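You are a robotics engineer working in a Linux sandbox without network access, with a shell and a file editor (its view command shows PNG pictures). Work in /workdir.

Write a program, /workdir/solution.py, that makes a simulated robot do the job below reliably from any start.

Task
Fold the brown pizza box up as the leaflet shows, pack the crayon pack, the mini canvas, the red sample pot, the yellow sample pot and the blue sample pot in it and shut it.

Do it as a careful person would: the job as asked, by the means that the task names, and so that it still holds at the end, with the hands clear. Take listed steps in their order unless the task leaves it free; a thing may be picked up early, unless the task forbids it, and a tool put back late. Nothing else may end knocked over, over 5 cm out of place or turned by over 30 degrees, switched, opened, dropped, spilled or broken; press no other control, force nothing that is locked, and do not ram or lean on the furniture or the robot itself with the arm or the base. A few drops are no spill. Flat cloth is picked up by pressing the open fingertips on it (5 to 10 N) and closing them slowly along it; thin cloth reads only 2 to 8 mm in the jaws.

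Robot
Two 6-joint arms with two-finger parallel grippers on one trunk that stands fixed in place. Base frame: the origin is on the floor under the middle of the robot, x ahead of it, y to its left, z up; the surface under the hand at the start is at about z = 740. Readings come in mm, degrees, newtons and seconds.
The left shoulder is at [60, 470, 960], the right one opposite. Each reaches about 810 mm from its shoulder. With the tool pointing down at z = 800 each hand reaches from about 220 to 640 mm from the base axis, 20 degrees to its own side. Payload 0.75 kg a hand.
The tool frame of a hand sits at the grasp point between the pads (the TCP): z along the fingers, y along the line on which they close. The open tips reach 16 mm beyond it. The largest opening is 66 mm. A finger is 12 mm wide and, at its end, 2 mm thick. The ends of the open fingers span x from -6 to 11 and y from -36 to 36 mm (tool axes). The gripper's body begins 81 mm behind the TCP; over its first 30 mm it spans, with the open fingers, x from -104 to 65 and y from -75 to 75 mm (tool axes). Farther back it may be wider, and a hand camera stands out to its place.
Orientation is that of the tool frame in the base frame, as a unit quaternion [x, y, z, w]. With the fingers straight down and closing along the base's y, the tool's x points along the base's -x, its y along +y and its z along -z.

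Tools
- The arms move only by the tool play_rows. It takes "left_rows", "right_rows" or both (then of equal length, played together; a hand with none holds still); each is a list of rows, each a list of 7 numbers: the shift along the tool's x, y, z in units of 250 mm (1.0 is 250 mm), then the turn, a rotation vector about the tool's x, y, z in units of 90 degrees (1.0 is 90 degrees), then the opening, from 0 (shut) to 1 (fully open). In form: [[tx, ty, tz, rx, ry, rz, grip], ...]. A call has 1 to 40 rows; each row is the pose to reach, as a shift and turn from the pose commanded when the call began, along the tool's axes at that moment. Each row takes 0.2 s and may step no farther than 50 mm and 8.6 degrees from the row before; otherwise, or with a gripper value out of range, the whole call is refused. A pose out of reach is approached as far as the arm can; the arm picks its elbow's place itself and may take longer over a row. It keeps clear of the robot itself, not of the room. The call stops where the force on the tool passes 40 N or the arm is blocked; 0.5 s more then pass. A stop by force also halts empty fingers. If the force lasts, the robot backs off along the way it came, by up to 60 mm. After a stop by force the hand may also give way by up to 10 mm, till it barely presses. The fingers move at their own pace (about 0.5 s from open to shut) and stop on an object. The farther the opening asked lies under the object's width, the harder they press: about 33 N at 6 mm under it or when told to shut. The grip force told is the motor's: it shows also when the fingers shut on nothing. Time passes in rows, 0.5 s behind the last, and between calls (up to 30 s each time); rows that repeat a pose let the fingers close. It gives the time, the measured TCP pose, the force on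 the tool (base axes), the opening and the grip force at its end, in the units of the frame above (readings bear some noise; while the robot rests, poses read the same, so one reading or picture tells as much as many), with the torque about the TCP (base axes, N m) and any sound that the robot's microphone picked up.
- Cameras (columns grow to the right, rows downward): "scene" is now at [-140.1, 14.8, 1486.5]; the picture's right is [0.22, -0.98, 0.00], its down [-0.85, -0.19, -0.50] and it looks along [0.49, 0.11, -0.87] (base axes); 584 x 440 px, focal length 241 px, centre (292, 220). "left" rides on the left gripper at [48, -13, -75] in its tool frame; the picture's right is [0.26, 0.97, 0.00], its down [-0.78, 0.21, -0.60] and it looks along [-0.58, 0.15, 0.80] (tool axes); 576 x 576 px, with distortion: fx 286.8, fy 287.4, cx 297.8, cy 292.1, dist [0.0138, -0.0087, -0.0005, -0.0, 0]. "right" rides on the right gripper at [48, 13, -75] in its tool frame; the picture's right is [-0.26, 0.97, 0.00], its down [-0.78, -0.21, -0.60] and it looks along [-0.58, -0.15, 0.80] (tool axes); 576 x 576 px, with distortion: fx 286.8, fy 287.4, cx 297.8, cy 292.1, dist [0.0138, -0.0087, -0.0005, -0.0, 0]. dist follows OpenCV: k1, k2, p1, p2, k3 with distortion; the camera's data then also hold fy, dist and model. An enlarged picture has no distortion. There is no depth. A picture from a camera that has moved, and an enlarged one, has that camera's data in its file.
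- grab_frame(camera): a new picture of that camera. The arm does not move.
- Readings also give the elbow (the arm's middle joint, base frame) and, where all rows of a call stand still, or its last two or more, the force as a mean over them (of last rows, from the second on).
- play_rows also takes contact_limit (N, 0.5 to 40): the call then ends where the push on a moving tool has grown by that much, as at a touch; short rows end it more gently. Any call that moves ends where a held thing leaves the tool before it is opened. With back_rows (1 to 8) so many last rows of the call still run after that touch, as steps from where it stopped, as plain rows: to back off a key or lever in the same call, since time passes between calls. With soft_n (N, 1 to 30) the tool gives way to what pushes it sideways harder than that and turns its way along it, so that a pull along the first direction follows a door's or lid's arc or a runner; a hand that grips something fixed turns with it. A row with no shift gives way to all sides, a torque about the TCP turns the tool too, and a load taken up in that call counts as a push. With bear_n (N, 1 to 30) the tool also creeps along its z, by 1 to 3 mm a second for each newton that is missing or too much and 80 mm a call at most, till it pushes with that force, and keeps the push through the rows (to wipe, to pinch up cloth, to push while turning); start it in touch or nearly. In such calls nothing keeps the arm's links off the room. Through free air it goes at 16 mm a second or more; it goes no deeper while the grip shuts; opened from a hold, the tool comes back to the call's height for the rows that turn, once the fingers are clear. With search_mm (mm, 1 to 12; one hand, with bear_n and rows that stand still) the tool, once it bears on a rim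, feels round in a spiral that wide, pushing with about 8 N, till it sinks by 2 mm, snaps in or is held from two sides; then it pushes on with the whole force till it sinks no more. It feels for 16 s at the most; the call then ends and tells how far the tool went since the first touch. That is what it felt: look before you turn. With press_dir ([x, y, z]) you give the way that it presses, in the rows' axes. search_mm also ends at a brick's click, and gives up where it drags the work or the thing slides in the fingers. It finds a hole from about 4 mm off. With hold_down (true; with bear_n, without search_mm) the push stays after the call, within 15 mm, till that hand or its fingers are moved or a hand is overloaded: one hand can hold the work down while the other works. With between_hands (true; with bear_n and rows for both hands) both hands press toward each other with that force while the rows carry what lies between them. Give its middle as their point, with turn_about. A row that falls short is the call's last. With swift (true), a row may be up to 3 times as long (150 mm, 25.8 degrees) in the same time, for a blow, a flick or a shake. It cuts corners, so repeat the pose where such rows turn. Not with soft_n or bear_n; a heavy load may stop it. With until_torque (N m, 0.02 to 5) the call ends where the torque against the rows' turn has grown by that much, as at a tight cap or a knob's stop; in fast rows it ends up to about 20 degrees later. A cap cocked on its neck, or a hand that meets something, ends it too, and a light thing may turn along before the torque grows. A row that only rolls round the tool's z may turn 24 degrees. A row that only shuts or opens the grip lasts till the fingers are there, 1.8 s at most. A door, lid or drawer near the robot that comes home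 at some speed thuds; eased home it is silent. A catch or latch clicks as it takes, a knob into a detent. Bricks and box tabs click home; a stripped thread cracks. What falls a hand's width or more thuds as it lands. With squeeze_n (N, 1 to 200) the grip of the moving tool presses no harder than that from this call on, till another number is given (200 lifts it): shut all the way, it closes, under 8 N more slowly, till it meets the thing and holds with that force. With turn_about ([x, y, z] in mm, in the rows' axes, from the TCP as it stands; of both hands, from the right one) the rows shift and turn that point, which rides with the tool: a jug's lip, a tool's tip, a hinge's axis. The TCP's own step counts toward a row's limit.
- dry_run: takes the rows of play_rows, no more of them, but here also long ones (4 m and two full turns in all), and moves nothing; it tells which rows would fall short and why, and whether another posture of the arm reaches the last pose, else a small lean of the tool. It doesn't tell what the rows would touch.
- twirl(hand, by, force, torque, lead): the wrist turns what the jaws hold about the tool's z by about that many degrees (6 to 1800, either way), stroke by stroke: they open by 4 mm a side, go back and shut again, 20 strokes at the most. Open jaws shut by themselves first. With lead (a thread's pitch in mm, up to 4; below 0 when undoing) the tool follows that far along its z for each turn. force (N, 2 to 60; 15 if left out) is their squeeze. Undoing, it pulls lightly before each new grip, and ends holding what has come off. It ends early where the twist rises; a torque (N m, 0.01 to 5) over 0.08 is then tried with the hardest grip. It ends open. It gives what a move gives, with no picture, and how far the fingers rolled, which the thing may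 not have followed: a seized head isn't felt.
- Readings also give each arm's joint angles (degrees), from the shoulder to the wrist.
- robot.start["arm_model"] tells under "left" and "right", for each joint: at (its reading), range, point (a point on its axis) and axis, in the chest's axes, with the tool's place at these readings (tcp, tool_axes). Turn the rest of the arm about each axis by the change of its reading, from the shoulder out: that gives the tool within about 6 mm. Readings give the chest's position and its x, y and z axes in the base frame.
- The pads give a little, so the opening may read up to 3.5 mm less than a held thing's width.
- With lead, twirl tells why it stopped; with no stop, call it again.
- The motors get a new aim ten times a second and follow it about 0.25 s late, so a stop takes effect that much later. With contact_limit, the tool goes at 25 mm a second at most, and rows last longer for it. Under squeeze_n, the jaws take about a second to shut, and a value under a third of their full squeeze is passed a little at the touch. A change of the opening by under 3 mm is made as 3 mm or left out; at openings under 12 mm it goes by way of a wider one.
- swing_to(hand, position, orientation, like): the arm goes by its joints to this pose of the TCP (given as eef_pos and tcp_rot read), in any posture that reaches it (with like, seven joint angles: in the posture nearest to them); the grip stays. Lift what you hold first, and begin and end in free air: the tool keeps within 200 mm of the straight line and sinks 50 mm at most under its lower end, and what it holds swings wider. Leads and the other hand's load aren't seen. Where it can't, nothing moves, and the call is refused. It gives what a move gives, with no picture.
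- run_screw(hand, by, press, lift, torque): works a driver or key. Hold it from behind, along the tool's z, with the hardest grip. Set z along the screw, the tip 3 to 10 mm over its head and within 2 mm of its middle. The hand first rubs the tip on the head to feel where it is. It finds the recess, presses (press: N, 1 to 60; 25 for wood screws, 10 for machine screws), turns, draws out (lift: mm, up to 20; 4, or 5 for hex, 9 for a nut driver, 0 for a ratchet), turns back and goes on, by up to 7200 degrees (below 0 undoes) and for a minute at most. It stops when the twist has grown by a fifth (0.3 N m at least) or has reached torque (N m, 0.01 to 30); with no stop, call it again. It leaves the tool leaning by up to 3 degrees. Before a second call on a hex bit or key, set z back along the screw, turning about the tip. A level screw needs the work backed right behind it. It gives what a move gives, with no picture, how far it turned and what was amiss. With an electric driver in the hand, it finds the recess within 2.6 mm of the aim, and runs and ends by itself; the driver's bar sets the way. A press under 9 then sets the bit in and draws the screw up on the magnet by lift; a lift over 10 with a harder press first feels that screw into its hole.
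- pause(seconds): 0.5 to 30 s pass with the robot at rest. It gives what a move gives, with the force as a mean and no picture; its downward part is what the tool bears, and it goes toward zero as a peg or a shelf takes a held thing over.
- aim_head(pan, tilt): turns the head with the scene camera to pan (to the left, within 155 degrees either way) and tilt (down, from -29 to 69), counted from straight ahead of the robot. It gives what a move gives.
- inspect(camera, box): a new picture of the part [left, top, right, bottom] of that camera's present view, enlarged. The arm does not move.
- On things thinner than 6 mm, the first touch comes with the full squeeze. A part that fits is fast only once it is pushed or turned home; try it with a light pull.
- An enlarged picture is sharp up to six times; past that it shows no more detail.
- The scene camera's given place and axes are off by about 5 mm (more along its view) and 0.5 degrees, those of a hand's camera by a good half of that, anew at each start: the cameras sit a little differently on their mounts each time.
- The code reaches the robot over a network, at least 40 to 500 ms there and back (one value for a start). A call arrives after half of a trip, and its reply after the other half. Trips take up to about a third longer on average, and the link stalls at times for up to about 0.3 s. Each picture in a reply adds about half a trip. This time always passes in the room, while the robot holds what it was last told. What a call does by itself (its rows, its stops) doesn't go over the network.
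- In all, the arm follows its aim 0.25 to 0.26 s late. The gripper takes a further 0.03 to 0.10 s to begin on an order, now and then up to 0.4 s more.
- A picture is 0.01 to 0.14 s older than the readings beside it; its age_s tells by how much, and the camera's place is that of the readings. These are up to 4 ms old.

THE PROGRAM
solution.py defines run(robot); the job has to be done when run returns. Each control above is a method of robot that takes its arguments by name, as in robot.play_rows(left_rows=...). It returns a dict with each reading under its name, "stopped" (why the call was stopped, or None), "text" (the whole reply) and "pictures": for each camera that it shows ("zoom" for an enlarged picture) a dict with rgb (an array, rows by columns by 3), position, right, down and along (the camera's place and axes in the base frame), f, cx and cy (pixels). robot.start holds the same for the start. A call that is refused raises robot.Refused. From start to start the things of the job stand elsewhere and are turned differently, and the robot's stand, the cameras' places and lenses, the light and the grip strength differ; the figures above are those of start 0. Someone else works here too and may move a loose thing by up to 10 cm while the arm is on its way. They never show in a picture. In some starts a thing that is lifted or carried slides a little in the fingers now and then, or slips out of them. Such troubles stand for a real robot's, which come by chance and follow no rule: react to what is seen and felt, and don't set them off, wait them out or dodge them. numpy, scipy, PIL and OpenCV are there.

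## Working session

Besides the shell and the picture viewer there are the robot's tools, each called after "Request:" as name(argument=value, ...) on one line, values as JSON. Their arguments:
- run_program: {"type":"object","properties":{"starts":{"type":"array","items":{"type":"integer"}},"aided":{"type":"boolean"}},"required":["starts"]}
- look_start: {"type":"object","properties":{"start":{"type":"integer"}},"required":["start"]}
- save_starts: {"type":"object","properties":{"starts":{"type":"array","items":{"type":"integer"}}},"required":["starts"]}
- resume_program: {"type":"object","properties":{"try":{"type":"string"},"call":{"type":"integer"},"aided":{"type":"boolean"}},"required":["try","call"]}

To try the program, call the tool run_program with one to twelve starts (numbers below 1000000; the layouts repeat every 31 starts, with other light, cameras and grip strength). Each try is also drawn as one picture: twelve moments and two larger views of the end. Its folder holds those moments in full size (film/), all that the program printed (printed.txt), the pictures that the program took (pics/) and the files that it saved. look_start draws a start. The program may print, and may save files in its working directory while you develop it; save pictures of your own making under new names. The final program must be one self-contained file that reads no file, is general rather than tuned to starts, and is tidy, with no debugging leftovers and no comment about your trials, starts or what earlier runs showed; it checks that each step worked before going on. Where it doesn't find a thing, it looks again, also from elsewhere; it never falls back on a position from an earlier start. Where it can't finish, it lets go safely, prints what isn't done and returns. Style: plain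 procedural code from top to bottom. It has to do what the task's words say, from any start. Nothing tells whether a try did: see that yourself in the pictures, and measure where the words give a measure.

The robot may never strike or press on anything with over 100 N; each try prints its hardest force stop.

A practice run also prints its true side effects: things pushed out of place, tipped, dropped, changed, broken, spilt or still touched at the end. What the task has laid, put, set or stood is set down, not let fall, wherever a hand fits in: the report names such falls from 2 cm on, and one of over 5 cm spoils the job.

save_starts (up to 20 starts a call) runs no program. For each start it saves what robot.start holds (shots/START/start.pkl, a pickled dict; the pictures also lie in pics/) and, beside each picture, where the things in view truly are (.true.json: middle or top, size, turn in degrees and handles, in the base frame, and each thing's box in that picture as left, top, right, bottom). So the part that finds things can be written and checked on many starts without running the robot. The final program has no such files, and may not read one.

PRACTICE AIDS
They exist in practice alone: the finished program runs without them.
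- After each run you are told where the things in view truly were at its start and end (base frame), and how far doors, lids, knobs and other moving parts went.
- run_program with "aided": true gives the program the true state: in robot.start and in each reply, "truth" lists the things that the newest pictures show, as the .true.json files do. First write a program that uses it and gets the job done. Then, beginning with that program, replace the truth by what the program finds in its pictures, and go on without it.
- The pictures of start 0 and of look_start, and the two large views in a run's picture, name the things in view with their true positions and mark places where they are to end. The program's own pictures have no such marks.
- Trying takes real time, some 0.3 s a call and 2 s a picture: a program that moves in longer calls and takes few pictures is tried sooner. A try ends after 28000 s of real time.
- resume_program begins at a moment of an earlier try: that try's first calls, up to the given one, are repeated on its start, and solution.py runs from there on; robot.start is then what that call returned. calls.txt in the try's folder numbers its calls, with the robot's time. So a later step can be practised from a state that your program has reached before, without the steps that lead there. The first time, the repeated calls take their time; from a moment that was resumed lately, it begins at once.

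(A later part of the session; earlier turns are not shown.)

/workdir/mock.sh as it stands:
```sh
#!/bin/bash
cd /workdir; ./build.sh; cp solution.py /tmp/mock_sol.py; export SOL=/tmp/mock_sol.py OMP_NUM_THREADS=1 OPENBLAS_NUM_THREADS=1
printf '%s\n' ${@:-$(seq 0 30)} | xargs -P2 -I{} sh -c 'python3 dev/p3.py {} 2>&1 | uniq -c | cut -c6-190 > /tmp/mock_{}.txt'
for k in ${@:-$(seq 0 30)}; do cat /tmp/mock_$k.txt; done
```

```bash
cd /workdir; (./mock.sh > /tmp/mock_all.txt 2>&1 &) ; cat src/a_base.py src/b_move.py
```

```text
"""Fold the pizza box up as its leaflet shows, pack the five things in it and shut it.

Lengths are in mm, angles in degrees, forces in N. In the box's frame u runs across the box, away from the
robot, v runs from the front wall to the lid, and z counts from the table.
"""
import collections
import functools
import itertools
import re

import cv2
import numpy as np
from numpy.linalg import norm
from scipy.spatial import ConvexHull, cKDTree
from scipy.spatial.transform import Rotation

HANDS = ('left', 'right')
SIDE = {'left': -1, 'right': 1}
TABLE = 740.0
U, V, UP = np.eye(3)
DOWN = np.diag([-1., 1., -1.])
S = {}


class Hitch(Exception):
    """A try at a step went wrong; the step may be tried again."""


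class GiveUp(Exception):
    """The job cannot be finished."""


# ---------------------------------------------------------------- geometry

def vec(*a):
    return np.array(a, float)


def sin(a):
    return np.sin(np.radians(a))


def cos(a):
    return np.cos(np.radians(a))


def unit(v):
    v = np.asarray(v, float)
    return v / norm(v)


def turn(rotvec):
    """Rotation matrix of a rotation vector given in degrees."""
    return cv2.Rodrigues(np.radians(np.asarray(rotvec, float)))[0]


def turn_of(R):
    return np.degrees(Rotation.from_matrix(R).as_rotvec())


def rx(a):
    c, s = cos(a), sin(a)
    return np.array([[1, 0, 0], [0, c, -s], [0, s, c]])


def ry(a):
    c, s = cos(a), sin(a)
    return np.array([[c, 0, s], [0, 1, 0], [-s, 0, c]])


def rz(a):
    c, s = cos(a), sin(a)
    return np.array([[c, -s, 0], [s, c, 0], [0, 0, 1]])


def heading(v):
    return np.degrees(np.arctan2(v[1], v[0]))


def wrap(a):
    return (a + 180) % 360 - 180


def frame(z, y):
    """Tool axes with the fingers along z, closing as nearly as possible along y."""
    z = unit(z)
    x = unit(np.cross(y, z))
    return np.c_[x, np.cross(z, x), z]


# ---------------------------------------------------------------- arm model

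LIMITS = np.array([[-175, 175], [-104, 70], [2, 178], [-175, 175], [-105, 126], [-175, 175]], float)
FLANGE = np.array([[0, 0, 1], [0, 1, 0], [-1, 0, 0.]])
STIFFNESS = vec(2.6, 3.5, 5.5, 1.3, 2.4, 1.0)
UPPER_ARM, FOREARM, HAND = vec(60, 0, 300), 300., 200.


def shoulder(hand):
    return vec(60, -470 * SIDE[hand], 960)


def chain(hand, q):
    """A point and the axis of each joint, and the TCP's place and axes."""
    s, sh = SIDE[hand], shoulder(hand)
    R1 = rz(s * q[0])
    R2 = R1 @ ry(q[1])
    R3 = R2 @ ry(q[2] - 90)
    R4 = R3 @ rx(s * q[3])
    R5 = R4 @ ry(q[4])
    R6 = R5 @ rx(s * q[5])
    elbow = sh + R2 @ UPPER_ARM
    wrist = elbow + R3[:, 0] * FOREARM
    axes = np.array([s * UP, R1[:, 1], R1[:, 1], s * R3[:, 0], R4[:, 1], s * R5[:, 0]])
    return np.array([sh, sh, elbow, wrist, wrist, wrist]), axes, wrist + HAND * R6[:, 0], R6 @ FLANGE


def forward(hand, q):
    return chain(hand, q)[2:]


def inverse(hand, p, R, flip=False):
    """Joint angles (elbow up) for a TCP pose, or None beyond the arm's length."""
    s = SIDE[hand]
    d = p - HAND * R[:, 2] - shoulder(hand)
    r, a = np.hypot(d[0], d[1]), norm(UPPER_ARM)
    far = np.hypot(r, d[2])
    c = (a * a + far * far - FOREARM ** 2) / (2 * a * far)
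    if abs(c) > 1:
        return None
    rise = np.arctan2(d[2], r) + np.arccos(c)
    q1 = np.degrees(np.arctan2(UPPER_ARM[2], UPPER_ARM[0]) - rise)
    pitch = -np.degrees(np.arctan2(d[2] - a * np.sin(rise), r - a * np.cos(rise)))
    M = (rz(heading(d)) @ ry(pitch)).T @ R @ FLANGE.T
    f = -1 if flip else 1
    return vec(s * heading(d), q1, pitch - q1 + 90,
               s * np.degrees(np.arctan2(f * M[1, 0], -f * M[2, 0])),
               f * np.degrees(np.arccos(np.clip(M[0, 0], -1, 1))),
               s * np.degrees(np.arctan2(f * M[0, 1], f * M[0, 2])))


def joint_room(q):
    return -99. if q is None else min((q - LIMITS[:, 0]).min(), (LIMITS[:, 1] - q).min())


def reach_left(hand, p, R, push=0.):
    """How much farther the wrist could be from the shoulder at this pose, while the hand presses down with a push."""
    wrist = p - HAND * R[:, 2] - shoulder(hand)
    return (norm(UPPER_ARM) + FOREARM) * cos(max(11.4, 10.5 + 0.16 * push - wrist[2] / 10)) - norm(wrist)


def friction_band(hand, q):
    """Middle and half width of the lead that the command needs over each joint to move it."""
    points, axes, p, R = chain(hand, q)
    lever = -np.cross(p - 120 * R[:, 2] - points, UP)
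    lever = (lever * axes).sum(1) / 300
    middle = vec(0, -0.13 - 0.90 * lever[1], -0.2 * lever[2], -2.4 * lever[3], -0.07 - 1.2 * lever[4], 0)
    return middle, vec(0.18, 0.62 + 0.34 * abs(lever[1]), 0.42, 0.2, 0.27, 0.2)


# ---------------------------------------------------------------- motion

def call(name, **args):
    reply = getattr(S['robot'], name)(**args)
    if 'left_eef_pos' in reply:
        S['now'] = reply
    S['heard'] += str(reply.get('heard') or '')
    hook(name, reply)
    return reply


def read_pose(hand):
    now = S['now']
    return np.array(now[hand + '_eef_pos'], float), Rotation.from_quat(now[hand + '_tcp_rot']).as_matrix()


def read_joints(hand):
    told = np.delete(np.array(S['now'][hand + '_joint angles'], float), 2)
    finer = inverse(hand, *read_pose(hand), told[4] < 0)
    return finer if finer is not None and abs(finer - told).max() < 0.5 else told


def joints(hand):
    """The joint angles as they are believed truly to be."""
    return read_joints(hand) + S['offset'][hand]


def pose(hand):
    return forward(hand, joints(hand))


def aim(hand):
    return forward(hand, S['aim'][hand])


def opening(hand):
    return S['now'][hand + '_grip_width']


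def begin(robot):
    S.update(robot=robot, now=robot.start, heard='', things={}, leaflet=None, load=None, pinned={}, firm={}, stowed=set(),
             random=np.random.default_rng(0),
             offset={h: np.zeros(6) for h in HANDS}, mount={c: np.zeros(6) for c in HANDS + ('scene',)})
    S.update(aim={h: joints(h) for h in HANDS}, lean={h: np.zeros(6) for h in HANDS},
             push={h: np.zeros(3) for h in HANDS}, command={h: read_pose(h) for h in HANDS},
             grip={h: min(66., opening(h)) for h in HANDS})


def command_for(hand, q, lean, push):
    """The pose to command so that the joints stand at q while the fingertips exert the push."""
    middle, half = friction_band(hand, q)
    points, axes, p, R = chain(hand, q)
    torque = (np.cross(p + 16 * R[:, 2] - points, push) * axes).sum(1) / 1000
    return forward(hand, q - S['offset'][hand] + middle + half * lean + torque / STIFFNESS)


def trace(hand, way, step=15.):
    """Joint angles, openings and pushes along straight lines through (place, axes, opening, push) points."""
    q, grip, push = S['aim'][hand], S['grip'][hand], S['push'][hand]
    p0, R0 = forward(hand, q)
    track = []
    for point in way:
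        p, R, g, f = [old if new is None else new
                      for old, new in zip((p0, R0, grip, np.zeros(3)), tuple(point) + (None,) * 3)]
        swing = turn_of(R0.T @ R)
        n = max(1, int(np.ceil(max(norm(p - p0) / step, norm(swing) / min(5.5, step / 2.5), norm(f - push) / 6) - 1e-6)))
        for t in np.arange(1, n + 1) / n:
            new = inverse(hand, p0 + t * (p - p0), R0 @ turn(t * swing), q[4] < 0)
            if joint_room(new) < 0 or abs(new - q).max() > 40:
                raise Hitch('the %s arm cannot follow its way' % hand)
            q = new
            track.append((q, grip + t * (g - grip), push + t * (f - push)))
        p0, R0, grip, push = p, R, g, f
    return track


def commands(hand, track, length, rest):
    """Poses to command along a joint track: each joint is led by its friction, and the fingers, being quicker, follow a row later."""
    q, lean, (p, R) = S['aim'][hand], S['lean'][hand], S['command'][hand]
    track = track + [track[-1]] * (length - len(track) + (2 if rest else 0))
    grips = [S['grip'][hand]] + [grip for _, grip, _ in track]
    result = []
    for i, ((new, _, push), grip) in enumerate(zip(track, grips)):
        lean = np.clip(lean + (new - q) / 0.12, -1, 1) * (i < length + 1)
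        q = new
        place, axes = command_for(hand, q, lean, push)
        swing = turn_of(R.T @ axes)
        share = 1 / max(1, norm(place - p) / 49, norm(swing) / 8.4)
        p, R = p + share * (place - p), R @ turn(share * swing)
        result.append((p, R, grip, q, lean, push))
    return result


def rows_to(hand, poses):
    p0, R0 = S['command'][hand]
    return [np.r_[R0.T @ (p - p0) / 250, turn_of(R0.T @ R) / 90, np.clip(g / 66, 0, 1)].tolist() for p, R, g, *_ in poses]


def settle(hand):
    """Command the hand's aim as an absolute pose."""
    q = S['aim'][hand]
    place, axes = command_for(hand, q, S['lean'][hand], S['push'][hand])
    try:
        call('swing_to', hand=hand, position=place.tolist(), orientation=Rotation.from_matrix(axes).as_quat().tolist(),
             like=np.insert(q - S['offset'][hand], 2, 0).tolist())
        S['command'][hand] = place, axes
    except S['robot'].Refused as refusal:
        log('  REFUSED', str(refusal)[:200])
        stay(hand)
        S['command'][hand] = read_pose(hand)


def stay(hand):
    S['aim'][hand], S['lean'][hand], S['push'][hand] = joints(hand), np.zeros(6), np.zeros(3)


def play(tracks, rest=True, **options):
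    """Play joint tracks, one for each hand named."""
    length = max(len(t) for t in tracks.values())
    todo = {h: commands(h, t, length, rest) for h, t in tracks.items()}
    while any(todo.values()):
        count = min(40, *map(len, todo.values()))
        try:
            reply = call('play_rows', **{h + '_rows': rows_to(h, todo[h][:count]) for h in todo}, **options)
        except S['robot'].Refused as refusal:
            for h in todo:
                settle(h)
            raise Hitch(str(refusal))
        why = reply['stopped'] or ('out of reach' if 'out of reach' in reply['text'] else '')
        row = re.search(r'row (\d+)', why)
        done = min(count, max(1, int(row.group(1)))) if row else count
        for h in todo:
            p, R, S['grip'][h], S['aim'][h], S['lean'][h], S['push'][h] = todo[h][done - 1]
            S['command'][h] = p, R
            todo[h] = todo[h][done:]
        if why:
            pins = [h for h in S['pinned'] if h not in todo and h + ' hand): the force' in why]
            for h in pins:
                S['push'][h] = 0.75 * S['push'][h]
            harmless = pins or 'held thing' in why and S['load'] is None
            for h in HANDS:
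                if h in todo and not harmless:
                    stay(h)
                settle(h)
            if not harmless:
                raise Hitch(why)


def move(hand, *way, step=15., **options):
    play({hand: trace(hand, way, step)}, **options)
```

```bash
cd /workdir; cat src/c_see.py
```

```text
# ---------------------------------------------------------------- the card

CARD = 1.6
NEAR, FAR = -1, 1
END = {NEAR: 'near', FAR: 'far'}


def mirrored(half):
    return half + [(-u, v) for u, v in half[::-1]]


def card_panels():
    """Each panel's parent, a point on its crease, the way it leads off and its outline, all in the flat blank."""
    panels = {
        'base': (None, None, None, mirrored([(91, -94.6), (91, 94.6)])),
        'front': ('base', (0, -94.6), (0, -1), mirrored([(90.5, -146.6), (90.5, -94.6)])),
        'top': ('front', (0, -146.6), (0, -1), mirrored([(89, -151.5), (89, -146.6)])),
        'inner': ('top', (0, -151.5), (0, -1),
                  mirrored([(32.5, -201), (34.5, -203), (65.5, -203), (67.5, -201), (85, -201), (88, -151.5)])),
        'back': ('base', (0, 94.6), (0, 1), mirrored([(90.5, 94.6), (90.5, 146.6)])),
        'lid': ('back', (0, 146.6), (0, 1), mirrored([(87.5, 146.6), (87.5, 328.8)])),
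        'flap': ('lid', (0, 328.8), (0, 1), mirrored([(82.5, 328.8), (71.5, 373)]))}
    for s, end in END.items():
        def own(outline):
            return [(s * u, v) for u, v in outline][::s]
        panels[end + ' side'] = ('base', (91 * s, 0), (s, 0), own([(91, -92.2), (142.3, -92.2), (142.3, 92.2), (91, 92.2)]))
        panels[end + ' front ear'] = (end + ' side', (0, -92.2), (0, -1),
                                      own([(92.5, -92.2), (92.5, -150.5), (131, -150.5), (141, -131), (141, -92.2)]))
        panels[end + ' back ear'] = (end + ' side', (0, 92.2), (0, 1),
                                     own([(92.5, 92.2), (141, 92.2), (141, 128.5), (131, 148), (92.5, 148)]))
        panels[end + ' wing'] = ('lid', (87.5 * s, 0), (s, 0),
                                 own([(87.5, 149), (96, 152), (105, 159), (114, 170), (123, 184), (131.5, 201),
                                      (131.5, 306.5), (87.5, 323.5)]))
    return panels


PANELS = card_panels()


def rim_points(outline, step=4.):
    """Points along an outline, and the outward direction at each."""
    points, outward = [], []
    corners = np.c_[outline, np.zeros(len(outline))]
    for a, b in zip(corners, np.roll(corners, -1, 0)):
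        length = norm(b - a)
        if length > 7:
            for t in np.linspace(2.5, length - 2.5, int(length / step)):
                points.append(a + (b - a) * t / length)
                outward.append(np.cross(b - a, UP) / length)
    return np.array(points), np.array(outward)


RIMS = {name: rim_points(panel[3]) for name, panel in PANELS.items()}
OWNER = np.concatenate([[name] * len(RIMS[name][0]) for name in PANELS])
BOUNDS = {name: ConvexHull(panel[3]).equations for name, panel in PANELS.items()}


def with_children(names):
    family = list(names)
    for name, panel in PANELS.items():
        if panel[0] in family:
            family.append(name)
    return family


def placements(box):
    """Axes and origin that take each panel from the flat blank to its place. The box is a dict of its
    x, y and yaw and of the angles of its creases."""
    placed = {'base': (rz(box['yaw']), vec(box['x'], box['y'], TABLE + CARD / 2))}
    for name, (parent, point, way, _) in list(PANELS.items())[1:]:
        R, t = placed[parent]
        if box.get(name):
            bend, point = turn(vec(way[1], -way[0], 0) * box[name]), vec(*point, 0)
            R, t = R @ bend, t + R @ (point - bend @ point)
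        placed[name] = R, t
    return placed


def at_box(point):
    box = S['box']
    return rz(box['yaw']) @ vec(*point) + [box['x'], box['y'], TABLE]


def in_box(points):
    box = S['box']
    return (points - [box['x'], box['y'], TABLE]) @ rz(box['yaw'])


def card_shapes(box, names=PANELS):
    placed = placements(box)
    return [np.array(PANELS[n][3]) @ placed[n][0][:, :2].T + placed[n][1] for n in names]


# ---------------------------------------------------------------- pictures

DECK = (175., 836.)


def block(xs, ys, zs):
    return np.array([(x, y, z) for x in xs for y in ys for z in zs], float)


BODY = [block((-24, 26), (-77, 77), (-72, -102)), block((20, 66), (-28, 28), (-68, -96)),
        block((-112, -20), (-28, 28), (-88, -142)), block((-38, 38), (-36, 36), (-100, -230))]
FINGER = np.r_[block((-4, 10), (0, 3), (16,)), block((-27, 32), (2, 26), (-46,)), block((-22, 24), (3, 29), (-75,))]


def hand_shapes(p, R, width):
    """Convex pieces that hold the two fingers and the gripper's body."""
    fingers = [(FINGER + [0, width / 2, 0]) * [1, s, 1] for s in (-1, 1)]
    return [piece @ R.T + p for piece in fingers + BODY]


def arm_shapes(hand, q, width):
    points, axes, p, R = chain(hand, q)
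    ball = np.r_[26 * block((-1, 1), (-1, 1), (-1, 1)), 45 * np.eye(3), -45 * np.eye(3)]
    return hand_shapes(p, R, width) + [np.r_[a + ball, b + ball] for a, b in ((points[0], points[2]), (points[2], points[3]))]


def colour_of(picture):
    """The picture as a pinhole camera takes it, and that camera's matrix."""
    K = np.array([[picture['f'], 0, picture['cx']], [0, picture.get('fy', picture['f']), picture['cy']], [0, 0, 1]])
    rgb = np.asarray(picture['rgb'], np.float32)
    if 'dist' in picture:
        maps = cv2.initUndistortRectifyMap(K, np.asarray(picture['dist'], float), None, K, rgb.shape[1::-1], cv2.CV_32FC1)
        rgb = cv2.remap(rgb, *maps, cv2.INTER_LINEAR, borderMode=cv2.BORDER_REPLICATE)
    return cv2.GaussianBlur(rgb, (0, 0), 0.8), K


def view_of(camera, picture):
    rgb, K = colour_of(picture)
    U, _, V = np.linalg.svd(np.c_[picture['right'], picture['down'], picture['along']])
    view = dict(camera=camera, rgb=rgb, K=K, brown=(rgb[..., 0] - rgb[..., 2]) / (rgb.sum(2) + 30), light=rgb.mean(2),
                given=(U @ V, np.array(picture['position'], float)),
                joints={h: read_joints(h) for h in HANDS}, width={h: opening(h) for h in HANDS})
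    if camera in HANDS:
        p, R = forward(camera, view['joints'][camera])
        view['given'] = R.T @ view['given'][0], R.T @ (view['given'][1] - p)
    locate(view, S['offset'], S['mount'])
    view['hidden'] = hidden_in(view)
    return view


def locate(view, offset, mount):
    """Put the view's camera where the calibration has it."""
    camera = view['camera']
    R, t = view['given']
    R, t = R @ turn(mount[camera][:3]), t + mount[camera][3:]
    if camera in HANDS:
        p, Q = forward(camera, view['joints'][camera] + offset[camera])
        R, t = Q @ R, p + Q @ t
    view['R'], view['t'] = R, t


def project(view, points):
    local = (points - view['t']) @ view['R']
    return (local / np.maximum(local[..., 2:], 1e-3)) @ view['K'][:2].T


def rays_through(view, pixels):
    return np.c_[pixels, np.ones(len(pixels))] @ np.linalg.inv(view['K']).T @ view['R'].T


def on_level(view, pixels, z):
    """Where the rays through these pixels meet a level plane."""
    rays = rays_through(view, pixels)
    return view['t'] + rays * (z - view['t'][2]) / np.minimum(rays[:, 2:], -1e-3)


def paint(view, shapes, solid=False, shrink=1):
    """Mask of flat outlines, or of the hulls of point sets."""
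    rows, columns = view['light'].shape
    mask = np.zeros((rows // shrink, columns // shrink), np.uint8)
    for shape in shapes:
        depth = (shape - view['t']) @ view['R'][:, 2] - 8
        if depth.min() < 0:
            count = len(shape)
            pairs = [(i, j) for i in range(count) for j in range(count)] if solid else [(i, (i + 1) % count) for i in range(count)]
            kept = []
            for i, j in pairs:
                if depth[i] >= 0:
                    kept.append(shape[i])
                if depth[i] * depth[j] < 0:
                    kept.append(shape[i] + (shape[j] - shape[i]) * depth[i] / (depth[i] - depth[j]))
            if not kept:
                continue
            shape = np.array(kept)
        outline = np.round(((project(view, shape) + 0.5) / shrink - 0.5) * 8).astype(np.int32)
        cv2.fillPoly(mask, [cv2.convexHull(outline) if solid else outline], 1, shift=3)
    return mask


def hidden_in(view):
    """Where the robot's own parts may hide the table."""
    shapes = [block((-100, DECK[0]), (-700, 700), (DECK[1], DECK[1] - 30))]
    for h in HANDS:
        pieces = arm_shapes(h, view['joints'][h] + S['offset'][h], view['width'][h])
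        shapes += pieces[:2] if h == view['camera'] else pieces
    size = 17 if view['camera'] in HANDS else int(view['K'][0, 0] / 130) * 2 + 3
    return cv2.dilate(paint(view, shapes, True), np.ones((size, size), np.uint8))


def sample(image, pixels, outside=None):
    x, y = pixels[..., 0].astype(np.float32), pixels[..., 1].astype(np.float32)
    if outside is None:
        return cv2.remap(image, x, y, cv2.INTER_LINEAR, borderMode=cv2.BORDER_REPLICATE)
    return cv2.remap(image, x, y, cv2.INTER_NEAREST, borderMode=cv2.BORDER_CONSTANT, borderValue=outside)


def rim_in_place(box):
    """The rim points of all panels, with the outward direction and the panel's normal at each."""
    placed = placements(box)
    points = np.concatenate([RIMS[n][0] @ R.T + t for n, (R, t) in placed.items()])
    outward = np.concatenate([RIMS[n][1] @ R.T for n, (R, t) in placed.items()])
    normal = np.concatenate([np.tile(R[:, 2], (len(RIMS[n][0]), 1)) for n, (R, t) in placed.items()])
    return points + 0.3 * outward, outward, normal


def first_hit(view, box, pixels):
    """Depth and normal of the nearest panel behind each pixel."""
    rays = rays_through(view, pixels)
    depth, normal = np.full(len(rays), np.inf), np.zeros((len(rays), 3))
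    for name, (R, t) in placements(box).items():
        eye, way = (view['t'] - t) @ R, rays @ R
        far = -eye[2] / (way[:, 2] + 1e-12)
        flat = eye[:2] + far[:, None] * way[:, :2]
        hit = (far > 0) & (far < depth) & (flat @ BOUNDS[name][:, :2].T < -BOUNDS[name][:, 2]).all(1)
        depth[hit], normal[hit] = far[hit], R[:, 2]
    return depth, normal


def edge_profiles(view, box, reach):
    """For each rim point that should show as an edge, how much of an edge the picture has across it, up to
    reach pixels to either side. Against the table the card is browner; against itself it is shaded differently."""
    points, outward, normal = rim_in_place(box)
    at = project(view, points)
    along = project(view, points + 0.3 * np.cross(normal, outward)) - at
    length = norm(along, axis=1)
    across = along[:, ::-1] * [1, -1] / (length[:, None] + 1e-9)
    across *= np.sign(((project(view, points + 0.3 * outward) - at) * across).sum(1))[:, None]
    shift = normal * CARD / 2 * np.sign(((project(view, points + normal) - at) * across).sum(1))[:, None]
    at = project(view, points + shift)
    around = at[:, None] + across[:, None] * vec(0, 3, 6, -3)[:, None]
    own_depth = (points - view['t']) @ view['R'][:, 2]
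    index = np.flatnonzero((sample(view['hidden'], around, 1) == 0).all(1) & (own_depth > 30))
    depth, behind = first_hit(view, box, around[index].reshape(-1, 2))
    depth, behind = depth.reshape(-1, 4), behind.reshape(-1, 4, 3)
    outline = np.isinf(depth[:, 1:3]).all(1)
    inner = np.isfinite(depth[:, 1:3]).all(1) & (abs((behind[:, 1] * behind[:, 3]).sum(1)) < 0.9)
    shows = (depth[:, 0] > own_depth[index] - 4) & np.isfinite(depth[:, 3]) & (outline | inner)
    index, outline = index[shows], outline[shows]
    steps = np.arange(-reach - 1.5, reach + 1.6, 0.5)
    strength = np.zeros((len(index), len(steps) - 6))
    if len(index):
        line = at[index, None] + across[index, None] * steps[:, None]
        brown, light, hidden = sample(view['brown'], line), sample(view['light'], line), sample(view['hidden'], line, 1)
        browner = (brown[:, :-6] - brown[:, 6:]) * (light[:, 6:] > 0.6 * light[:, :-6]) / 0.07
        shaded = abs(np.log((light[:, :-6] + 5) / (light[:, 6:] + 5))) / 0.2
        strength = np.where(outline[:, None], browner, shaded) * (hidden[:, :-6] + hidden[:, 6:] == 0)
    return dict(index=index, outline=outline, shift=shift[index], at=at[index], across=across[index],
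                span=np.minimum(length[index] * 13, 6), steps=steps[3:-3], strength=strength)


def match_edges(view, box, reach, among=None):
    """Find the card's edges near the expected ones. Gives the rim points' numbers, their shifts to the face that
    makes the edge, the pixels found and the directions searched, scaled by their weight."""
    e = edge_profiles(view, box, reach)
    wanted = np.ones(len(e['index']), bool) if among is None else among[e['index']]
    view['expected'] = (wanted & e['outline']).sum()
    strength = e['strength']
    best, peak = strength.argmax(1), strength.max(1)
    weight = np.clip(strength - 0.6 * peak[:, None], 0, None) * (abs(np.arange(len(e['steps'])) - best[:, None]) < 5)
    found = e['at'] + e['across'] * ((weight * e['steps']).sum(1) / (weight.sum(1) + 1e-9))[:, None]
    good = wanted & (peak > 0.5)
    return e['index'][good], e['shift'][good], found[good], (e['across'] * np.where(e['outline'], 1, 0.4)[:, None])[good]


def misfit(view, points, match):
    index, shift, found, across = match
    return ((project(view, points[index] + shift) - found) * across).sum(1)


def solve(residuals, x, prior, spread, scale, rounds=3):
    """Robust least squares with a prior. Gives the solution, its covariance and the residuals."""
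    x = np.array(x, float)
    for k in range(rounds):
        r = residuals(x)
        if k == 0:
            J = np.array([(residuals(x + step) - r) / 0.01 for step in 0.01 * np.eye(len(x))]).T
        weight = 1 / (1 + (r / scale) ** 2) ** 2 / (2 * scale) ** 2
        information = J.T @ (J * weight[:, None]) + np.diag(1 / spread ** 2)
        x -= np.linalg.solve(information, J.T @ (weight * r) + (x - prior) / spread ** 2)
    return x, np.linalg.inv(information), residuals(x)


GRID = 4.
GRID_X, GRID_Y = np.arange(-150, 1100, GRID), np.arange(-650, 1100, GRID)
POSE = ('x', 'y', 'yaw')


def from_above(view, image, xs, ys, z=TABLE):
    """The picture laid out on a level plane, and where that plane is seen."""
    points = np.stack(np.meshgrid(xs, ys, [z], indexing='ij'), -1)[:, :, 0]
    pixels = project(view, points)
    return sample(image, pixels), sample(view['hidden'], pixels, 1) == 0


def slopes(image):
    return np.dstack(np.gradient(image)).astype(np.float32)


def search_card(view, box, turns, within=2000., blur=1.5):
    """The box moved and turned to where its silhouette fits the brown edges best."""
    brown, seen = from_above(view, view['brown'], GRID_X, GRID_Y)
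    edges = slopes(cv2.GaussianBlur(brown, (0, 0), 0.8))
    strength = norm(edges, axis=2, keepdims=True)
    edges *= np.minimum(strength, 0.025) / (strength + 1e-6) * cv2.erode(seen.astype(np.uint8), np.ones((5, 5), np.uint8))[..., None]
    best = -1, box
    for extra in turns:
        turned = dict(box, yaw=box['yaw'] + extra)
        shadows = [view['t'][:2] + (s - view['t'])[:, :2] * (TABLE - view['t'][2]) / (s - view['t'])[:, 2:] for s in card_shapes(turned)]
        low = np.concatenate(shadows).min(0) - 20
        mask = np.zeros(((np.concatenate(shadows).max(0) + 20 - low) / GRID).astype(int), np.uint8)
        for shadow in shadows:
            cv2.fillPoly(mask, [np.round((shadow - low)[:, ::-1] / GRID * 8).astype(np.int32)], 1, shift=3)
        score = cv2.matchTemplate(edges, slopes(cv2.GaussianBlur(mask.astype(np.float32), (0, 0), blur)), cv2.TM_CCORR)
        dx, dy = GRID_X[:score.shape[0]] - low[0], GRID_Y[:score.shape[1]] - low[1]
        score *= np.hypot(dx[:, None], dy) < within
        i, j = np.unravel_index(score.argmax(), score.shape)
        if score[i, j] > best[0]:
            best = score[i, j], dict(turned, x=box['x'] + dx[i], y=box['y'] + dy[j])
    return best[1]


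def match_freely(view, box, reaches):
    """Match the outline while the camera may be anywhere near its place. Gives the match, or None if it is poor."""
    R, t = view['R'], view['t']
    points = rim_in_place(box)[0]
    middle = vec(box['x'], box['y'], TABLE)

    def residuals(x):
        view['R'], view['t'] = turn(x[:3]) @ R, middle + turn(x[:3]) @ (t - middle) + x[3:]
        return misfit(view, points, match)
    x = np.zeros(6)
    for reach in reaches:
        match = match_edges(view, box, reach)
        if len(match[0]) < 30:
            break
        x, _, r = solve(residuals, x, 0 * x, vec(3, 3, 3, 15, 15, 15), max(0.5, reach / 4))
    view['R'], view['t'] = R, t
    if len(match[0]) < 30 or (abs(r) < 0.8).sum() < max(50, 0.55 * view['expected']):
        return None
    return [part[abs(r) < 1] for part in match]


def grab(camera):
    return view_of(camera, call('grab_frame', camera=camera)['pictures'][camera])


def enlarge(points, margin=25.):
    """An enlarged picture from the scene camera that shows these points."""
    whole = S['whole']
    locate(whole, S['offset'], S['mount'])
    pixels = project(whole, (np.asarray(points)[:, None] + block((-margin, margin), (-margin, margin), (0,))).reshape(-1, 3))
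    size = vec(*whole['light'].shape[::-1])
    span = size * np.clip((np.ptp(pixels, axis=0) / size).max(), 1 / 6, 1)
    low = np.clip((pixels.min(0) + pixels.max(0) - span) / 2, 0, size - span)
    reply = call('inspect', camera='scene', box=[int(round(a)) for a in (*low, *(low + span))])
    return view_of('scene', reply['pictures']['zoom'])


def fit_box(views, box, spreads, reaches, among=None):
    """Fit the box's figures named in spreads. Gives the box, the share of its outline found and how sure the fit is."""
    names = list(spreads)
    prior = vec(*[box.get(n, 0.) for n in names])

    def residuals(x):
        points = rim_in_place(dict(box, **dict(zip(names, x))))[0]
        return np.concatenate([misfit(view, points, match) for view, match in zip(views, matches)])
    x = prior
    for reach in reaches:
        box = dict(box, **dict(zip(names, x)))
        matches = [match_edges(view, box, reach * (1 if view['camera'] == 'scene' else 1.5), among) for view in views]
        x, covariance, r = solve(residuals, x, prior, vec(*spreads.values()), max(0.8, reach / 3))
    on_outline = np.concatenate([norm(match[3], axis=1) > 0.7 for match in matches])
    share = (on_outline & (abs(r) < 2)).sum() / max(30, sum(view['expected'] for view in views))
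    return dict(box, **dict(zip(names, x))), share, np.sqrt(np.diag(covariance))


def agreement(views, box):
    total = 0
    for view in views:
        e = edge_profiles(view, box, 1.5 if view['camera'] == 'scene' else 3)
        total += (e['span'] * (np.clip(e['strength'].max(1), 0, 1) - np.where(e['outline'], 0.55, 0.4))).sum()
    return total


def measure_box(views, box, loose, stray):
    if stray:
        box = search_card(views[0], box, range(-int(4 + stray / 6), int(5 + stray / 6), 2), stray, 0.8)
    place = dict(x=10., y=10., yaw=3.)
    box = fit_box(views, box, place, (8, 5, 3), ~np.isin(OWNER, with_children(loose)))[0]
    for name in loose * min(2, len(loose)):
        box[name] = max(np.arange(0, 125, 2.5), key=lambda angle: agreement(views, dict(box, **{name: angle})))
    bent = {name: 2. for name in PANELS if box.get(name)}
    return fit_box(views, box, dict(place, **bent), (4, 3, 3))
```

```bash
cd /workdir; cat src/d_things.py src/e_clear.py src/f_look.py
```

```text
# ---------------------------------------------------------------- the things, the leaflet and the table

GREY, GREEN, TEAL, CARDBOARD = (0, 0), (-0.35, -0.1), (-0.9, 0.05), (0.25, -0.35)
RED, ORANGE, YELLOW, BLUE, VIOLET = (0.7, 0.05), (0.45, -0.4), (0.15, -0.7), (-0.25, 0.6), (0.15, 0.55)
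STRIPES = [(x - 3.2, x + 3.2, -39, 17, hue) for x, hue in
           zip(np.linspace(-17, 17, 6), (RED, ORANGE, YELLOW, (-0.5, -0.3), BLUE, VIOLET))]
THINGS = {
    'crayon pack': dict(size=(50, 92, 17), look=(50, 92, GREEN, STRIPES)),
    'mini canvas': dict(size=(51, 76, 16), look=(57, 82, GREY, [
        (-25.5, 25.5, -38, 38, (0.55, -0.35)), (-25.5, 25.5, -18, -2, (-0.55, 0)), (-25.5, 25.5, -2, 24, (0.2, -0.55))])),
    'red sample pot': dict(size=(34, 34, 19), look=(30, 30, GREY, [(10.7, RED)])),
    'yellow sample pot': dict(size=(34, 34, 19), look=(30, 30, GREY, [(10.7, YELLOW)])),
    'blue sample pot': dict(size=(34, 34, 19), look=(30, 30, GREY, [(10.7, BLUE)]))}
LEAFLET = dict(size=(180, 420, 265), lean=0.53, drawn_at=45.,
               look=(110, 400, GREY, [(-40, 40, -137, -69, CARDBOARD), (-30, 30, 62, 144, CARDBOARD)]))


def is_round(name):
    return 'pot' in name


def print_of(look, cell):
    """Hues (log red over green, log blue over green) of a print: a ground with discs and rectangles on it."""
    width, length, ground, patches = look
    x, y = [(np.arange(4 * round(size / cell)) - 2 * round(size / cell) + 0.5) * cell / 4 for size in (width, length)]
    x, y = np.meshgrid(x, y, indexing='ij')
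    hues = np.tile(np.float32(ground), x.shape + (1,))
    for *shape, hue in patches:
        hues[np.hypot(x, y) < shape[0] if len(shape) == 1 else (x > shape[0]) & (x < shape[1]) & (y > shape[2]) & (y < shape[3])] = hue
    return cv2.GaussianBlur(cv2.resize(hues, None, fx=0.25, fy=0.25, interpolation=cv2.INTER_AREA), (0, 0), 0.7)


def find_print(view, look, z, middle, within, turns, cell, allowed=None):
    """Where on a level plane the picture is most like a print. Gives the likeness, the place and the turn."""
    if 'hues' not in view:
        logs = np.log(view['rgb'] + 12)
        view['hues'] = np.dstack([logs[..., 0] - logs[..., 1], logs[..., 2] - logs[..., 1]])
    wanted = print_of(look, cell)
    count = int(within / cell)
    xs, ys = [(np.arange(size + 2 * count) - count - (size - 1) / 2) * cell for size in wanted.shape[:2]]
    grid = np.stack(np.meshgrid(xs, ys, [0.], indexing='ij'), -1)[:, :, 0]
    shifts = np.stack(np.meshgrid(*[np.arange(-count, count + 1) * cell] * 2, [0.], indexing='ij'), -1)[:, :, 0]
    origin, best = vec(middle[0], middle[1], z), (0., vec(*middle[:2]), 0.)
    for yaw in turns:
        pixels = project(view, grid @ rz(yaw).T + origin)
        hues = sample(view['hues'], pixels, 0) if cell > 2.5 else sample(view['hues'], pixels)
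        hues[sample(view['hidden'], pixels, 1) > 0] = 0
        score = cv2.matchTemplate(hues, wanted, cv2.TM_CCOEFF_NORMED)
        score *= np.clip(cv2.matchTemplate(hues, wanted, cv2.TM_CCOEFF) / wanted.var((0, 1)).sum() / wanted[..., 0].size / 0.12, 0, 1)
        places = shifts @ rz(yaw).T + origin
        if allowed:
            score *= allowed(places)
        i, j = np.unravel_index(score.argmax(), score.shape)
        if score[i, j] > best[0]:
            best = float(score[i, j]), places[i, j, :2], float(yaw)
    return best


def distance_to(name, place, points):
    """How far level points lie outside a thing that stands at this place."""
    local = (points[..., :2] - place[:2]) @ rz(place[2])[:2, :2]
    half = vec(*THINGS[name]['size'][:2]) / 2
    if is_round(name):
        return norm(local, axis=-1) - half[0]
    beyond = abs(local) - half
    return norm(np.maximum(beyond, 0), axis=-1) + np.minimum(beyond.max(-1), 0)


def spot(view, name, middle, within, lift=0., others=()):
    """A thing's x, y and turn, or None if it is not seen within that distance of the middle."""
    look, z = THINGS[name]['look'], TABLE + THINGS[name]['size'][2] + lift

    def allowed(places):
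        return np.all([distance_to(other, place, places) > 8 for other, place in others], axis=0)
    turns = [0.] if is_round(name) else np.arange(0, 360, 10.)
    score, at, yaw = find_print(view, look, z, middle, within, turns, 2 if is_round(name) else 3, allowed if others else None)
    for step, cell in ((2.5, 1.5), (0.7, 0.6)):
        score, at, yaw = find_print(view, look, z, at, 3 * cell, [0.] if is_round(name) else yaw + step * np.arange(-3, 4), cell)
    log('spot', view['camera'], name, score, at, yaw)
    return vec(*at, yaw) if score > (0.8 if is_round(name) and within > 20 else 0.7) else None


def find_leaflet(view):
    """The middle of the leaflet's foot and its turn, from the two drawings in its bottom row."""
    z = TABLE + LEAFLET['drawn_at']
    score, at, yaw = find_print(view, LEAFLET['look'], z, (650, 200), 330, np.arange(-16, 17, 2.), 4)
    score, at, yaw = find_print(view, LEAFLET['look'], z, at, 8, yaw + np.arange(-2, 2.1, 0.5), 2)
    log('leaflet', score)
    return vec(*(at - rz(yaw)[:2, 0] * LEAFLET['drawn_at'] * LEAFLET['lean']), yaw + 1.5) if score > 0.6 else None


def find_table(view):
    """The table's near edge (x) and its right and left edges (y), or the limits of what is known of it."""
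    def edge(light, seen, positions, default):
        step = np.where(seen[4:] & seen[:-4], np.log((light[4:] + 5) / (light[:-4] + 5)), np.nan)
        step = vec(*[np.nanpercentile(row, 65) if np.isfinite(row).sum() > 20 else 0 for row in step])
        return positions[2:-2][step.argmax()] if step.max() > 0.3 else default
    card, xs, ends = np.concatenate(card_shapes(S['box'])), np.arange(250, 520, 2.), []
    for way, default in ((-1, card[:, 1].min() - 150), (1, card[:, 1].max())):
        ys = S['box']['y'] + way * np.arange(650, 100, -2.)
        light, seen = from_above(view, view['light'], xs, ys)
        ends.append(edge(light.T, seen.T, ys, default))
    xs, ys = np.arange(150, S['box']['x'], 2.), np.arange(ends[0] + 10, ends[1] - 10, 4.)
    light, seen = from_above(view, view['light'], xs, ys)
    near = max(edge(light, seen, xs, 0.), xs[(seen.mean(1) > 0.4).argmax()] - 8)
    return (min(near, card[:, 0].min()), *ends)


# ---------------------------------------------------------------- keeping clear

PARK = {'left': (vec(290, 560, 990), DOWN), 'right': (vec(290, -450, 990), DOWN)}


def skin(piece, step):
    """Points all over the surface of a convex piece."""
    points = []
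    for a, b, c in piece[ConvexHull(piece, qhull_options='QJ').simplices]:
        n = int(2 * max(norm(b - a), norm(c - a), norm(c - b)) / step) + 1
        points += [a + (b - a) * i / n + (c - a) * j / n for i in range(n + 1) for j in range(n + 1 - i)]
    points = np.array(points)
    return np.r_[piece, points[np.unique(np.round(points / step), axis=0, return_index=True)[1]]]


def solid_of(name):
    width, length, height = THINGS[name]['size']
    if is_round(name):
        return np.array([rz(a) @ vec(width / 2, 0, z) for a in range(0, 360, 20) for z in (0, height)])
    return block((-width / 2, width / 2), (-length / 2, length / 2), (0, height))


BODY_SKIN = np.concatenate([skin(piece, 20) for piece in BODY])
FINGER_SKIN = skin(FINGER, 7)
THING_SKIN = {name: skin(solid_of(name), 5) for name in THINGS}
PANEL_SKIN = {name: np.r_[RIMS[name][0], skin(np.c_[panel[3], np.zeros(len(panel[3]))], 12)] for name, panel in PANELS.items()}


def hand_points(p, R, width):
    finger = FINGER_SKIN + [0, width / 2, 0]
    return np.r_[finger, finger * [1, -1, 1], BODY_SKIN] @ R.T + p


def arm_points(hand, q, width):
    points, axes, p, R = chain(hand, q)
    forearm = np.linspace(points[2], points[3], 9)[:, None] + 42 * np.r_[np.eye(3), -np.eye(3)]
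    return np.r_[hand_points(p, R, width), forearm.reshape(-1, 3)]


def thing_points(name, place):
    return THING_SKIN[name] @ rz(place[2]).T + [place[0], place[1], TABLE]


def obstacles(hand, but=None):
    """What stands up from the table and may be moved: card, things and the other arm, which parks while a thing is handled."""
    other = HANDS[hand == 'left']
    points = [arm_points(other, inverse(other, *PARK[other]) if but else S['aim'][other], S['grip'][other])]
    points += [thing_points(name, place) for name, place in S['things'].items() if name != but]
    if 'box' in S:
        points += [PANEL_SKIN[name] @ R.T + t for name, (R, t) in placements(S['box']).items()]
    points = np.concatenate(points)
    return cKDTree(points[points[:, 2] > TABLE + 5])


def off_leaflet(points):
    if S['leaflet'] is None:
        return np.full(len(points), 99.)
    depth, width, height = LEAFLET['size']
    x, y, z = ((points - [*S['leaflet'][:2], TABLE]) @ rz(S['leaflet'][2])).T
    return np.max([(LEAFLET['lean'] * z - x) / np.hypot(1, LEAFLET['lean']), abs(y) - width / 2, z - height, x - depth], 0)


def off_deck(points):
    return np.maximum(points[:, 0] - DECK[0], points[:, 2] - DECK[1])


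def clearance(points, tree, enough=40.):
    """The least distance from the points to the loose obstacles, the leaflet and the robot's deck."""
    return min(tree.query(points, distance_upper_bound=enough)[0].min(), off_leaflet(points).min(), off_deck(points).min(), enough)


def leg(hand, q0, q1):
    """Joint angles, a row apart, that take the TCP along a straight line if they can."""
    p0, p1 = forward(hand, q0)[0], forward(hand, q1)[0]
    count = 4
    while True:
        shares = np.arange(count + 1)[:, None] / count
        track = list(q0 + shares * (q1 - q0))
        straight = [inverse(hand, p0 + t * (p1 - p0), forward(hand, q)[1]) for t, q in zip(shares, track)]
        if all(joint_room(q) > 0 and abs(q - plain).max() < 30 for q, plain in zip(straight, track)):
            track = straight
        poses = [forward(hand, q) for q in track]
        stride = max(max(norm(b[0] - a[0]) / 40, norm(turn_of(a[1].T @ b[1])) / 7) for a, b in zip(poses, poses[1:]))
        if stride <= 1:
            return [0.7 * track[0] + 0.3 * track[1]] + track[1:]
        count = int(count * stride) + 1


def travel(hand, p, R, grip=None, *_):
    """Go to a pose in free air by the lowest way that keeps clear of everything."""
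    if hand in S['pinned']:
        lift_off(hand)
    grip = S['grip'][hand] if grip is None else grip
    tree, start, goal = obstacles(hand), S['aim'][hand], inverse(hand, p, R)
    if joint_room(goal) < 0:
        raise Hitch('a place is out of the %s arm\'s reach' % hand)

    def room(q):
        at, axes = forward(hand, q)
        points = arm_points(hand, q, grip if norm(at - aim(hand)[0]) > 120 else max(grip, S['grip'][hand]))
        if S['load'] is not None:
            points = np.r_[points, S['load'] @ axes.T + at]
        return min(clearance(points, tree), points[:, 2].min() - TABLE)
    need, ends, best = min(25, room(start), room(goal)) - 3, (forward(hand, start), (p, R)), (-np.inf, None)
    for rise, back in [(None, 0)] + [(rise, back) for rise in (0, 40, 90, 150, 220) for back in (0, 80)]:
        stations = [start, goal]
        if rise is not None:
            level = max(at[2] for at, _ in ends) + rise
            stations[1:1] = [inverse(hand, vec(*at[:2], level) - back * unit((at - shoulder(hand)) * [1, 1, 0]), axes) for at, axes in ends]
        if any(joint_room(q) < 2 or reach_left(hand, *forward(hand, q)) < -2 for q in stations[1:-1]):
            continue
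        track = [q for a, b in zip(stations, stations[1:]) if abs(a - b).max() > 0.01 or rise is None for q in leg(hand, a, b)]
        least = min(room(q) for a, b in zip([start] + track, track) for q in (b, (a + b) / 2)) if track else -np.inf
        if least > best[0]:
            best = least, track
        if least >= need:
            break
    log('  travel', hand, rise, back, len(best[1]), 'need', need, 'got', best[0]) if best[0] < max(need, 8) or (rise or 0) > 40 else None
    if best[0] < min(need - 1, 5):
        raise Hitch('there is no clear way for the %s hand' % hand)
    play({hand: [(q, grip, np.zeros(3)) for q in best[1]]})


def lift_off(hand):
    """Take the push off, loosen the fingers and rise clear."""
    S['pinned'].pop(hand, None)
    p, R = pose(hand)
    rise = min(80, TABLE + 150 - p[2])
    if rise > 0:
        grip = max(S['grip'][hand], opening(hand) + 12 * (opening(hand) > 1.5))
        back = np.clip(5 - reach_left(hand, p + rise * UP, R), 0, 30) * unit((shoulder(hand) - p) * [1, 1, 0])
        move(hand, (p + UP, R), (p + 3 * UP, R, grip), (p + 3 * UP, R), (p + rise * UP + back, R), step=16, squeeze_n=200)


def park(hand):
    if norm(aim(hand)[0] - PARK[hand][0]) > 30:
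        lift_off(hand)
        travel(hand, *PARK[hand], 66)


# ---------------------------------------------------------------- finding the blank, calibration

def find_blank():
    """Find the flat blank with the scene camera. Gives an enlarged view of it."""
    for attempt in range(3):
        S['whole'] = grab('scene')
        S['box'] = search_card(S['whole'], dict(x=400., y=100., yaw=0.), range(-180, 180, 4))
        view = enlarge(np.concatenate(card_shapes(S['box'])))
        S['box'] = search_card(view, S['box'], range(-4, 5), 25, 0.8)
        view['match'] = match_freely(view, S['box'], (10, 6, 3, 3))
        if view['match']:
            return view
        call('aim_head', pan=30 * attempt - 15, tilt=52)
    raise GiveUp('the flat box is not to be seen')


def find_room():
    """Find the leaflet and the table's edges."""
    for attempt in range(3):
        view = enlarge(block((230, 760), (-400, 800), (TABLE,)), 20 * attempt)
        S['table'], S['leaflet'] = find_table(view), find_leaflet(view)
        log('room', S['table'], S['leaflet'])
        if S['leaflet'] is not None:
            return
    raise GiveUp('the leaflet is not to be seen')


def viewpoints(hand):
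    """Poses, as unlike each other as may be, from which the hand's camera sees much of the blank."""
    random, tree, found = np.random.default_rng(0), obstacles(hand), []
    for _ in range(3000):
        p = vec(random.uniform(280, 480), S['box']['y'] + random.uniform(-350, 300), TABLE + random.uniform(130, 260))
        target = at_box((random.uniform(-60, 60), random.uniform(-80, 200), 0))
        R = frame(target - p, rz(random.uniform(0, 360)) @ U) @ ry(15)
        q = inverse(hand, p, R)
        if joint_room(q) > 10 and reach_left(hand, p, R) > 0 and q[4] > 15 and abs(q[3]) < 60 and abs(q[5]) < 125 and R[2, 2] < -0.6:
            points = arm_points(hand, q, 66)
            if points[:, 2].min() > TABLE + 95 and clearance(points, tree, 50) == 50:
                found.append(q)
        if len(found) == 80:
            break
    chosen = found[:1]
    while len(chosen) < min(12, len(found)):
        chosen.append(max(found, key=lambda q: min(norm((q - c) * [2, 2, 2, 1, 1, 0.6]) for c in chosen)))
    return sorted(chosen[:8], key=lambda q: q[5]) + chosen[8:]


def match_from_hand(view):
    """Match the blank in a picture from a hand whose pose may be far off."""
    box = S['box']
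    seen = search_card(view, box, range(-10, 11, 2), 70, 2.5)
    swing = rz(box['yaw'] - seen['yaw'])
    view['R'], view['t'] = swing @ view['R'], swing @ (view['t'] - [seen['x'], seen['y'], 0]) + [box['x'], box['y'], 0]
    view['match'] = match_freely(view, box, (20, 14, 9, 6, 3, 3))
    return view['match']


def adjust(views):
    """Fit the blank's place, the cameras' mounts and the joints' offsets to all views at once."""
    cameras = ('scene',) + HANDS

    def unpack(x):
        return dict(zip(POSE, x)), dict(zip(HANDS, x[3:15].reshape(2, 6))), dict(zip(cameras, x[15:].reshape(3, 6)))

    def residuals(x):
        box, offset, mount = unpack(x)
        points = rim_in_place(box)[0]
        for view in views:
            locate(view, offset, mount)
        return np.concatenate([misfit(view, points, view['match']) * (3 if view['camera'] == 'scene' else 1) for view in views])
    x = np.concatenate([[S['box'][k] for k in POSE]] + [S['offset'][h] for h in HANDS] + [S['mount'][c] for c in cameras])
    prior = np.r_[x[:3], np.zeros(30)]
    spread = np.r_[50, 50, 10, [2.] * 12, [0.4] * 3, [5.] * 3, ([0.25] * 3 + [3.] * 3) * 2]
    for scale in (30, 5, 2, 1.5):
        x, _, r = solve(residuals, x, prior, spread, scale, 2)
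    before = S['offset']
    S['box'], S['offset'], S['mount'] = unpack(x)
    for h in HANDS:
        S['aim'][h] = S['aim'][h] + S['offset'][h] - before[h]
    return np.median(abs(r))


def calibrate():
    """Learn where the hands and cameras truly are from pictures of the flat blank."""
    views = [find_blank()]
    find_room()
    for hand in HANDS:
        good = 0
        for q in viewpoints(hand):
            travel(hand, *forward(hand, q))
            view = grab(hand)
            if match_from_hand(view):
                views.append(view)
                good += 1
                if good in (1, 3):
                    adjust(views)
            log('view', hand, view['expected'], view['match'] and len(view['match'][0]))
            if good == 8:
                break
        park(hand)
        if good < 4:
            raise Hitch('the %s camera does not show the flat box where it was' % hand)
    error = adjust(views)
    last = enlarge(np.concatenate(card_shapes(S['box'])))
    still = (abs(misfit(last, rim_in_place(S['box'])[0], match_edges(last, S['box'], 4))) < 1).sum() / max(1, last['expected'])
    log('calibrated', error, still, S['box'], S['offset'], S['mount'])
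    if error > 1.2 or still < 0.7:
        raise Hitch('the cameras do not agree on where the box lies')
    find_room()


# ---------------------------------------------------------------- looking at the work

def observe(*loose, hand=None):
    """Measure the box's place and the angles of the loose creases anew. Gives how far the box has moved."""
    before = S['box']
    for attempt in range(3):
        views = [enlarge(np.concatenate(card_shapes(before)), 25 + 60 * attempt)] + ([grab(hand)] if hand else [])
        for stray in (0, 30, 140):
            box, share, _ = measure_box(views, before, loose, stray)
            note(before, box, loose, share, stray)
            if share > 0.55:
                S['box'] = box
                return max(np.hypot(box['x'] - before['x'], box['y'] - before['y']), 3 * abs(box['yaw'] - before['yaw']))
        if attempt:
            for h in HANDS:
                park(h)
            hand = None
    raise GiveUp('the box is not to be made out')


def lookouts():
    """Poses from which the hands' cameras look over the table, part by part."""
    for hand, ys in (('right', (-220, -20)), ('left', (180, 400))):
        for y in ys:
            for x in (330, 450):
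                ahead = unit((vec(x, y, 0) - shoulder(hand)) * [1, 1, 0])
                yield hand, vec(x, y, TABLE + 210) - S['random'].uniform(60, 130) * ahead, frame(-UP, np.cross(UP, ahead))


def seek(names):
    """Find things with the scene camera, and what it does not show with the hands' cameras."""
    def look_in(view, middle, within):
        for name in names:
            if name not in S['things']:
                place = spot(view, name, middle, within, 0, list(S['things'].items()))
                if place is not None:
                    S['things'][name] = place
        return all(name in S['things'] for name in names)
    if not names:
        return
    for name in names:
        S['things'].pop(name, None)
    for y in S['table'][1] + vec(230, 650):
        if look_in(enlarge([vec(470, y, TABLE)], 250), (470, y), 270):
            return
    for hand, p, R in lookouts():
        park(HANDS[hand == 'left'])
        lift_off(hand)
        travel(hand, p, R, 66)
        if look_in(grab(hand), p - 90 * R[:, 0], 230):
            return
```

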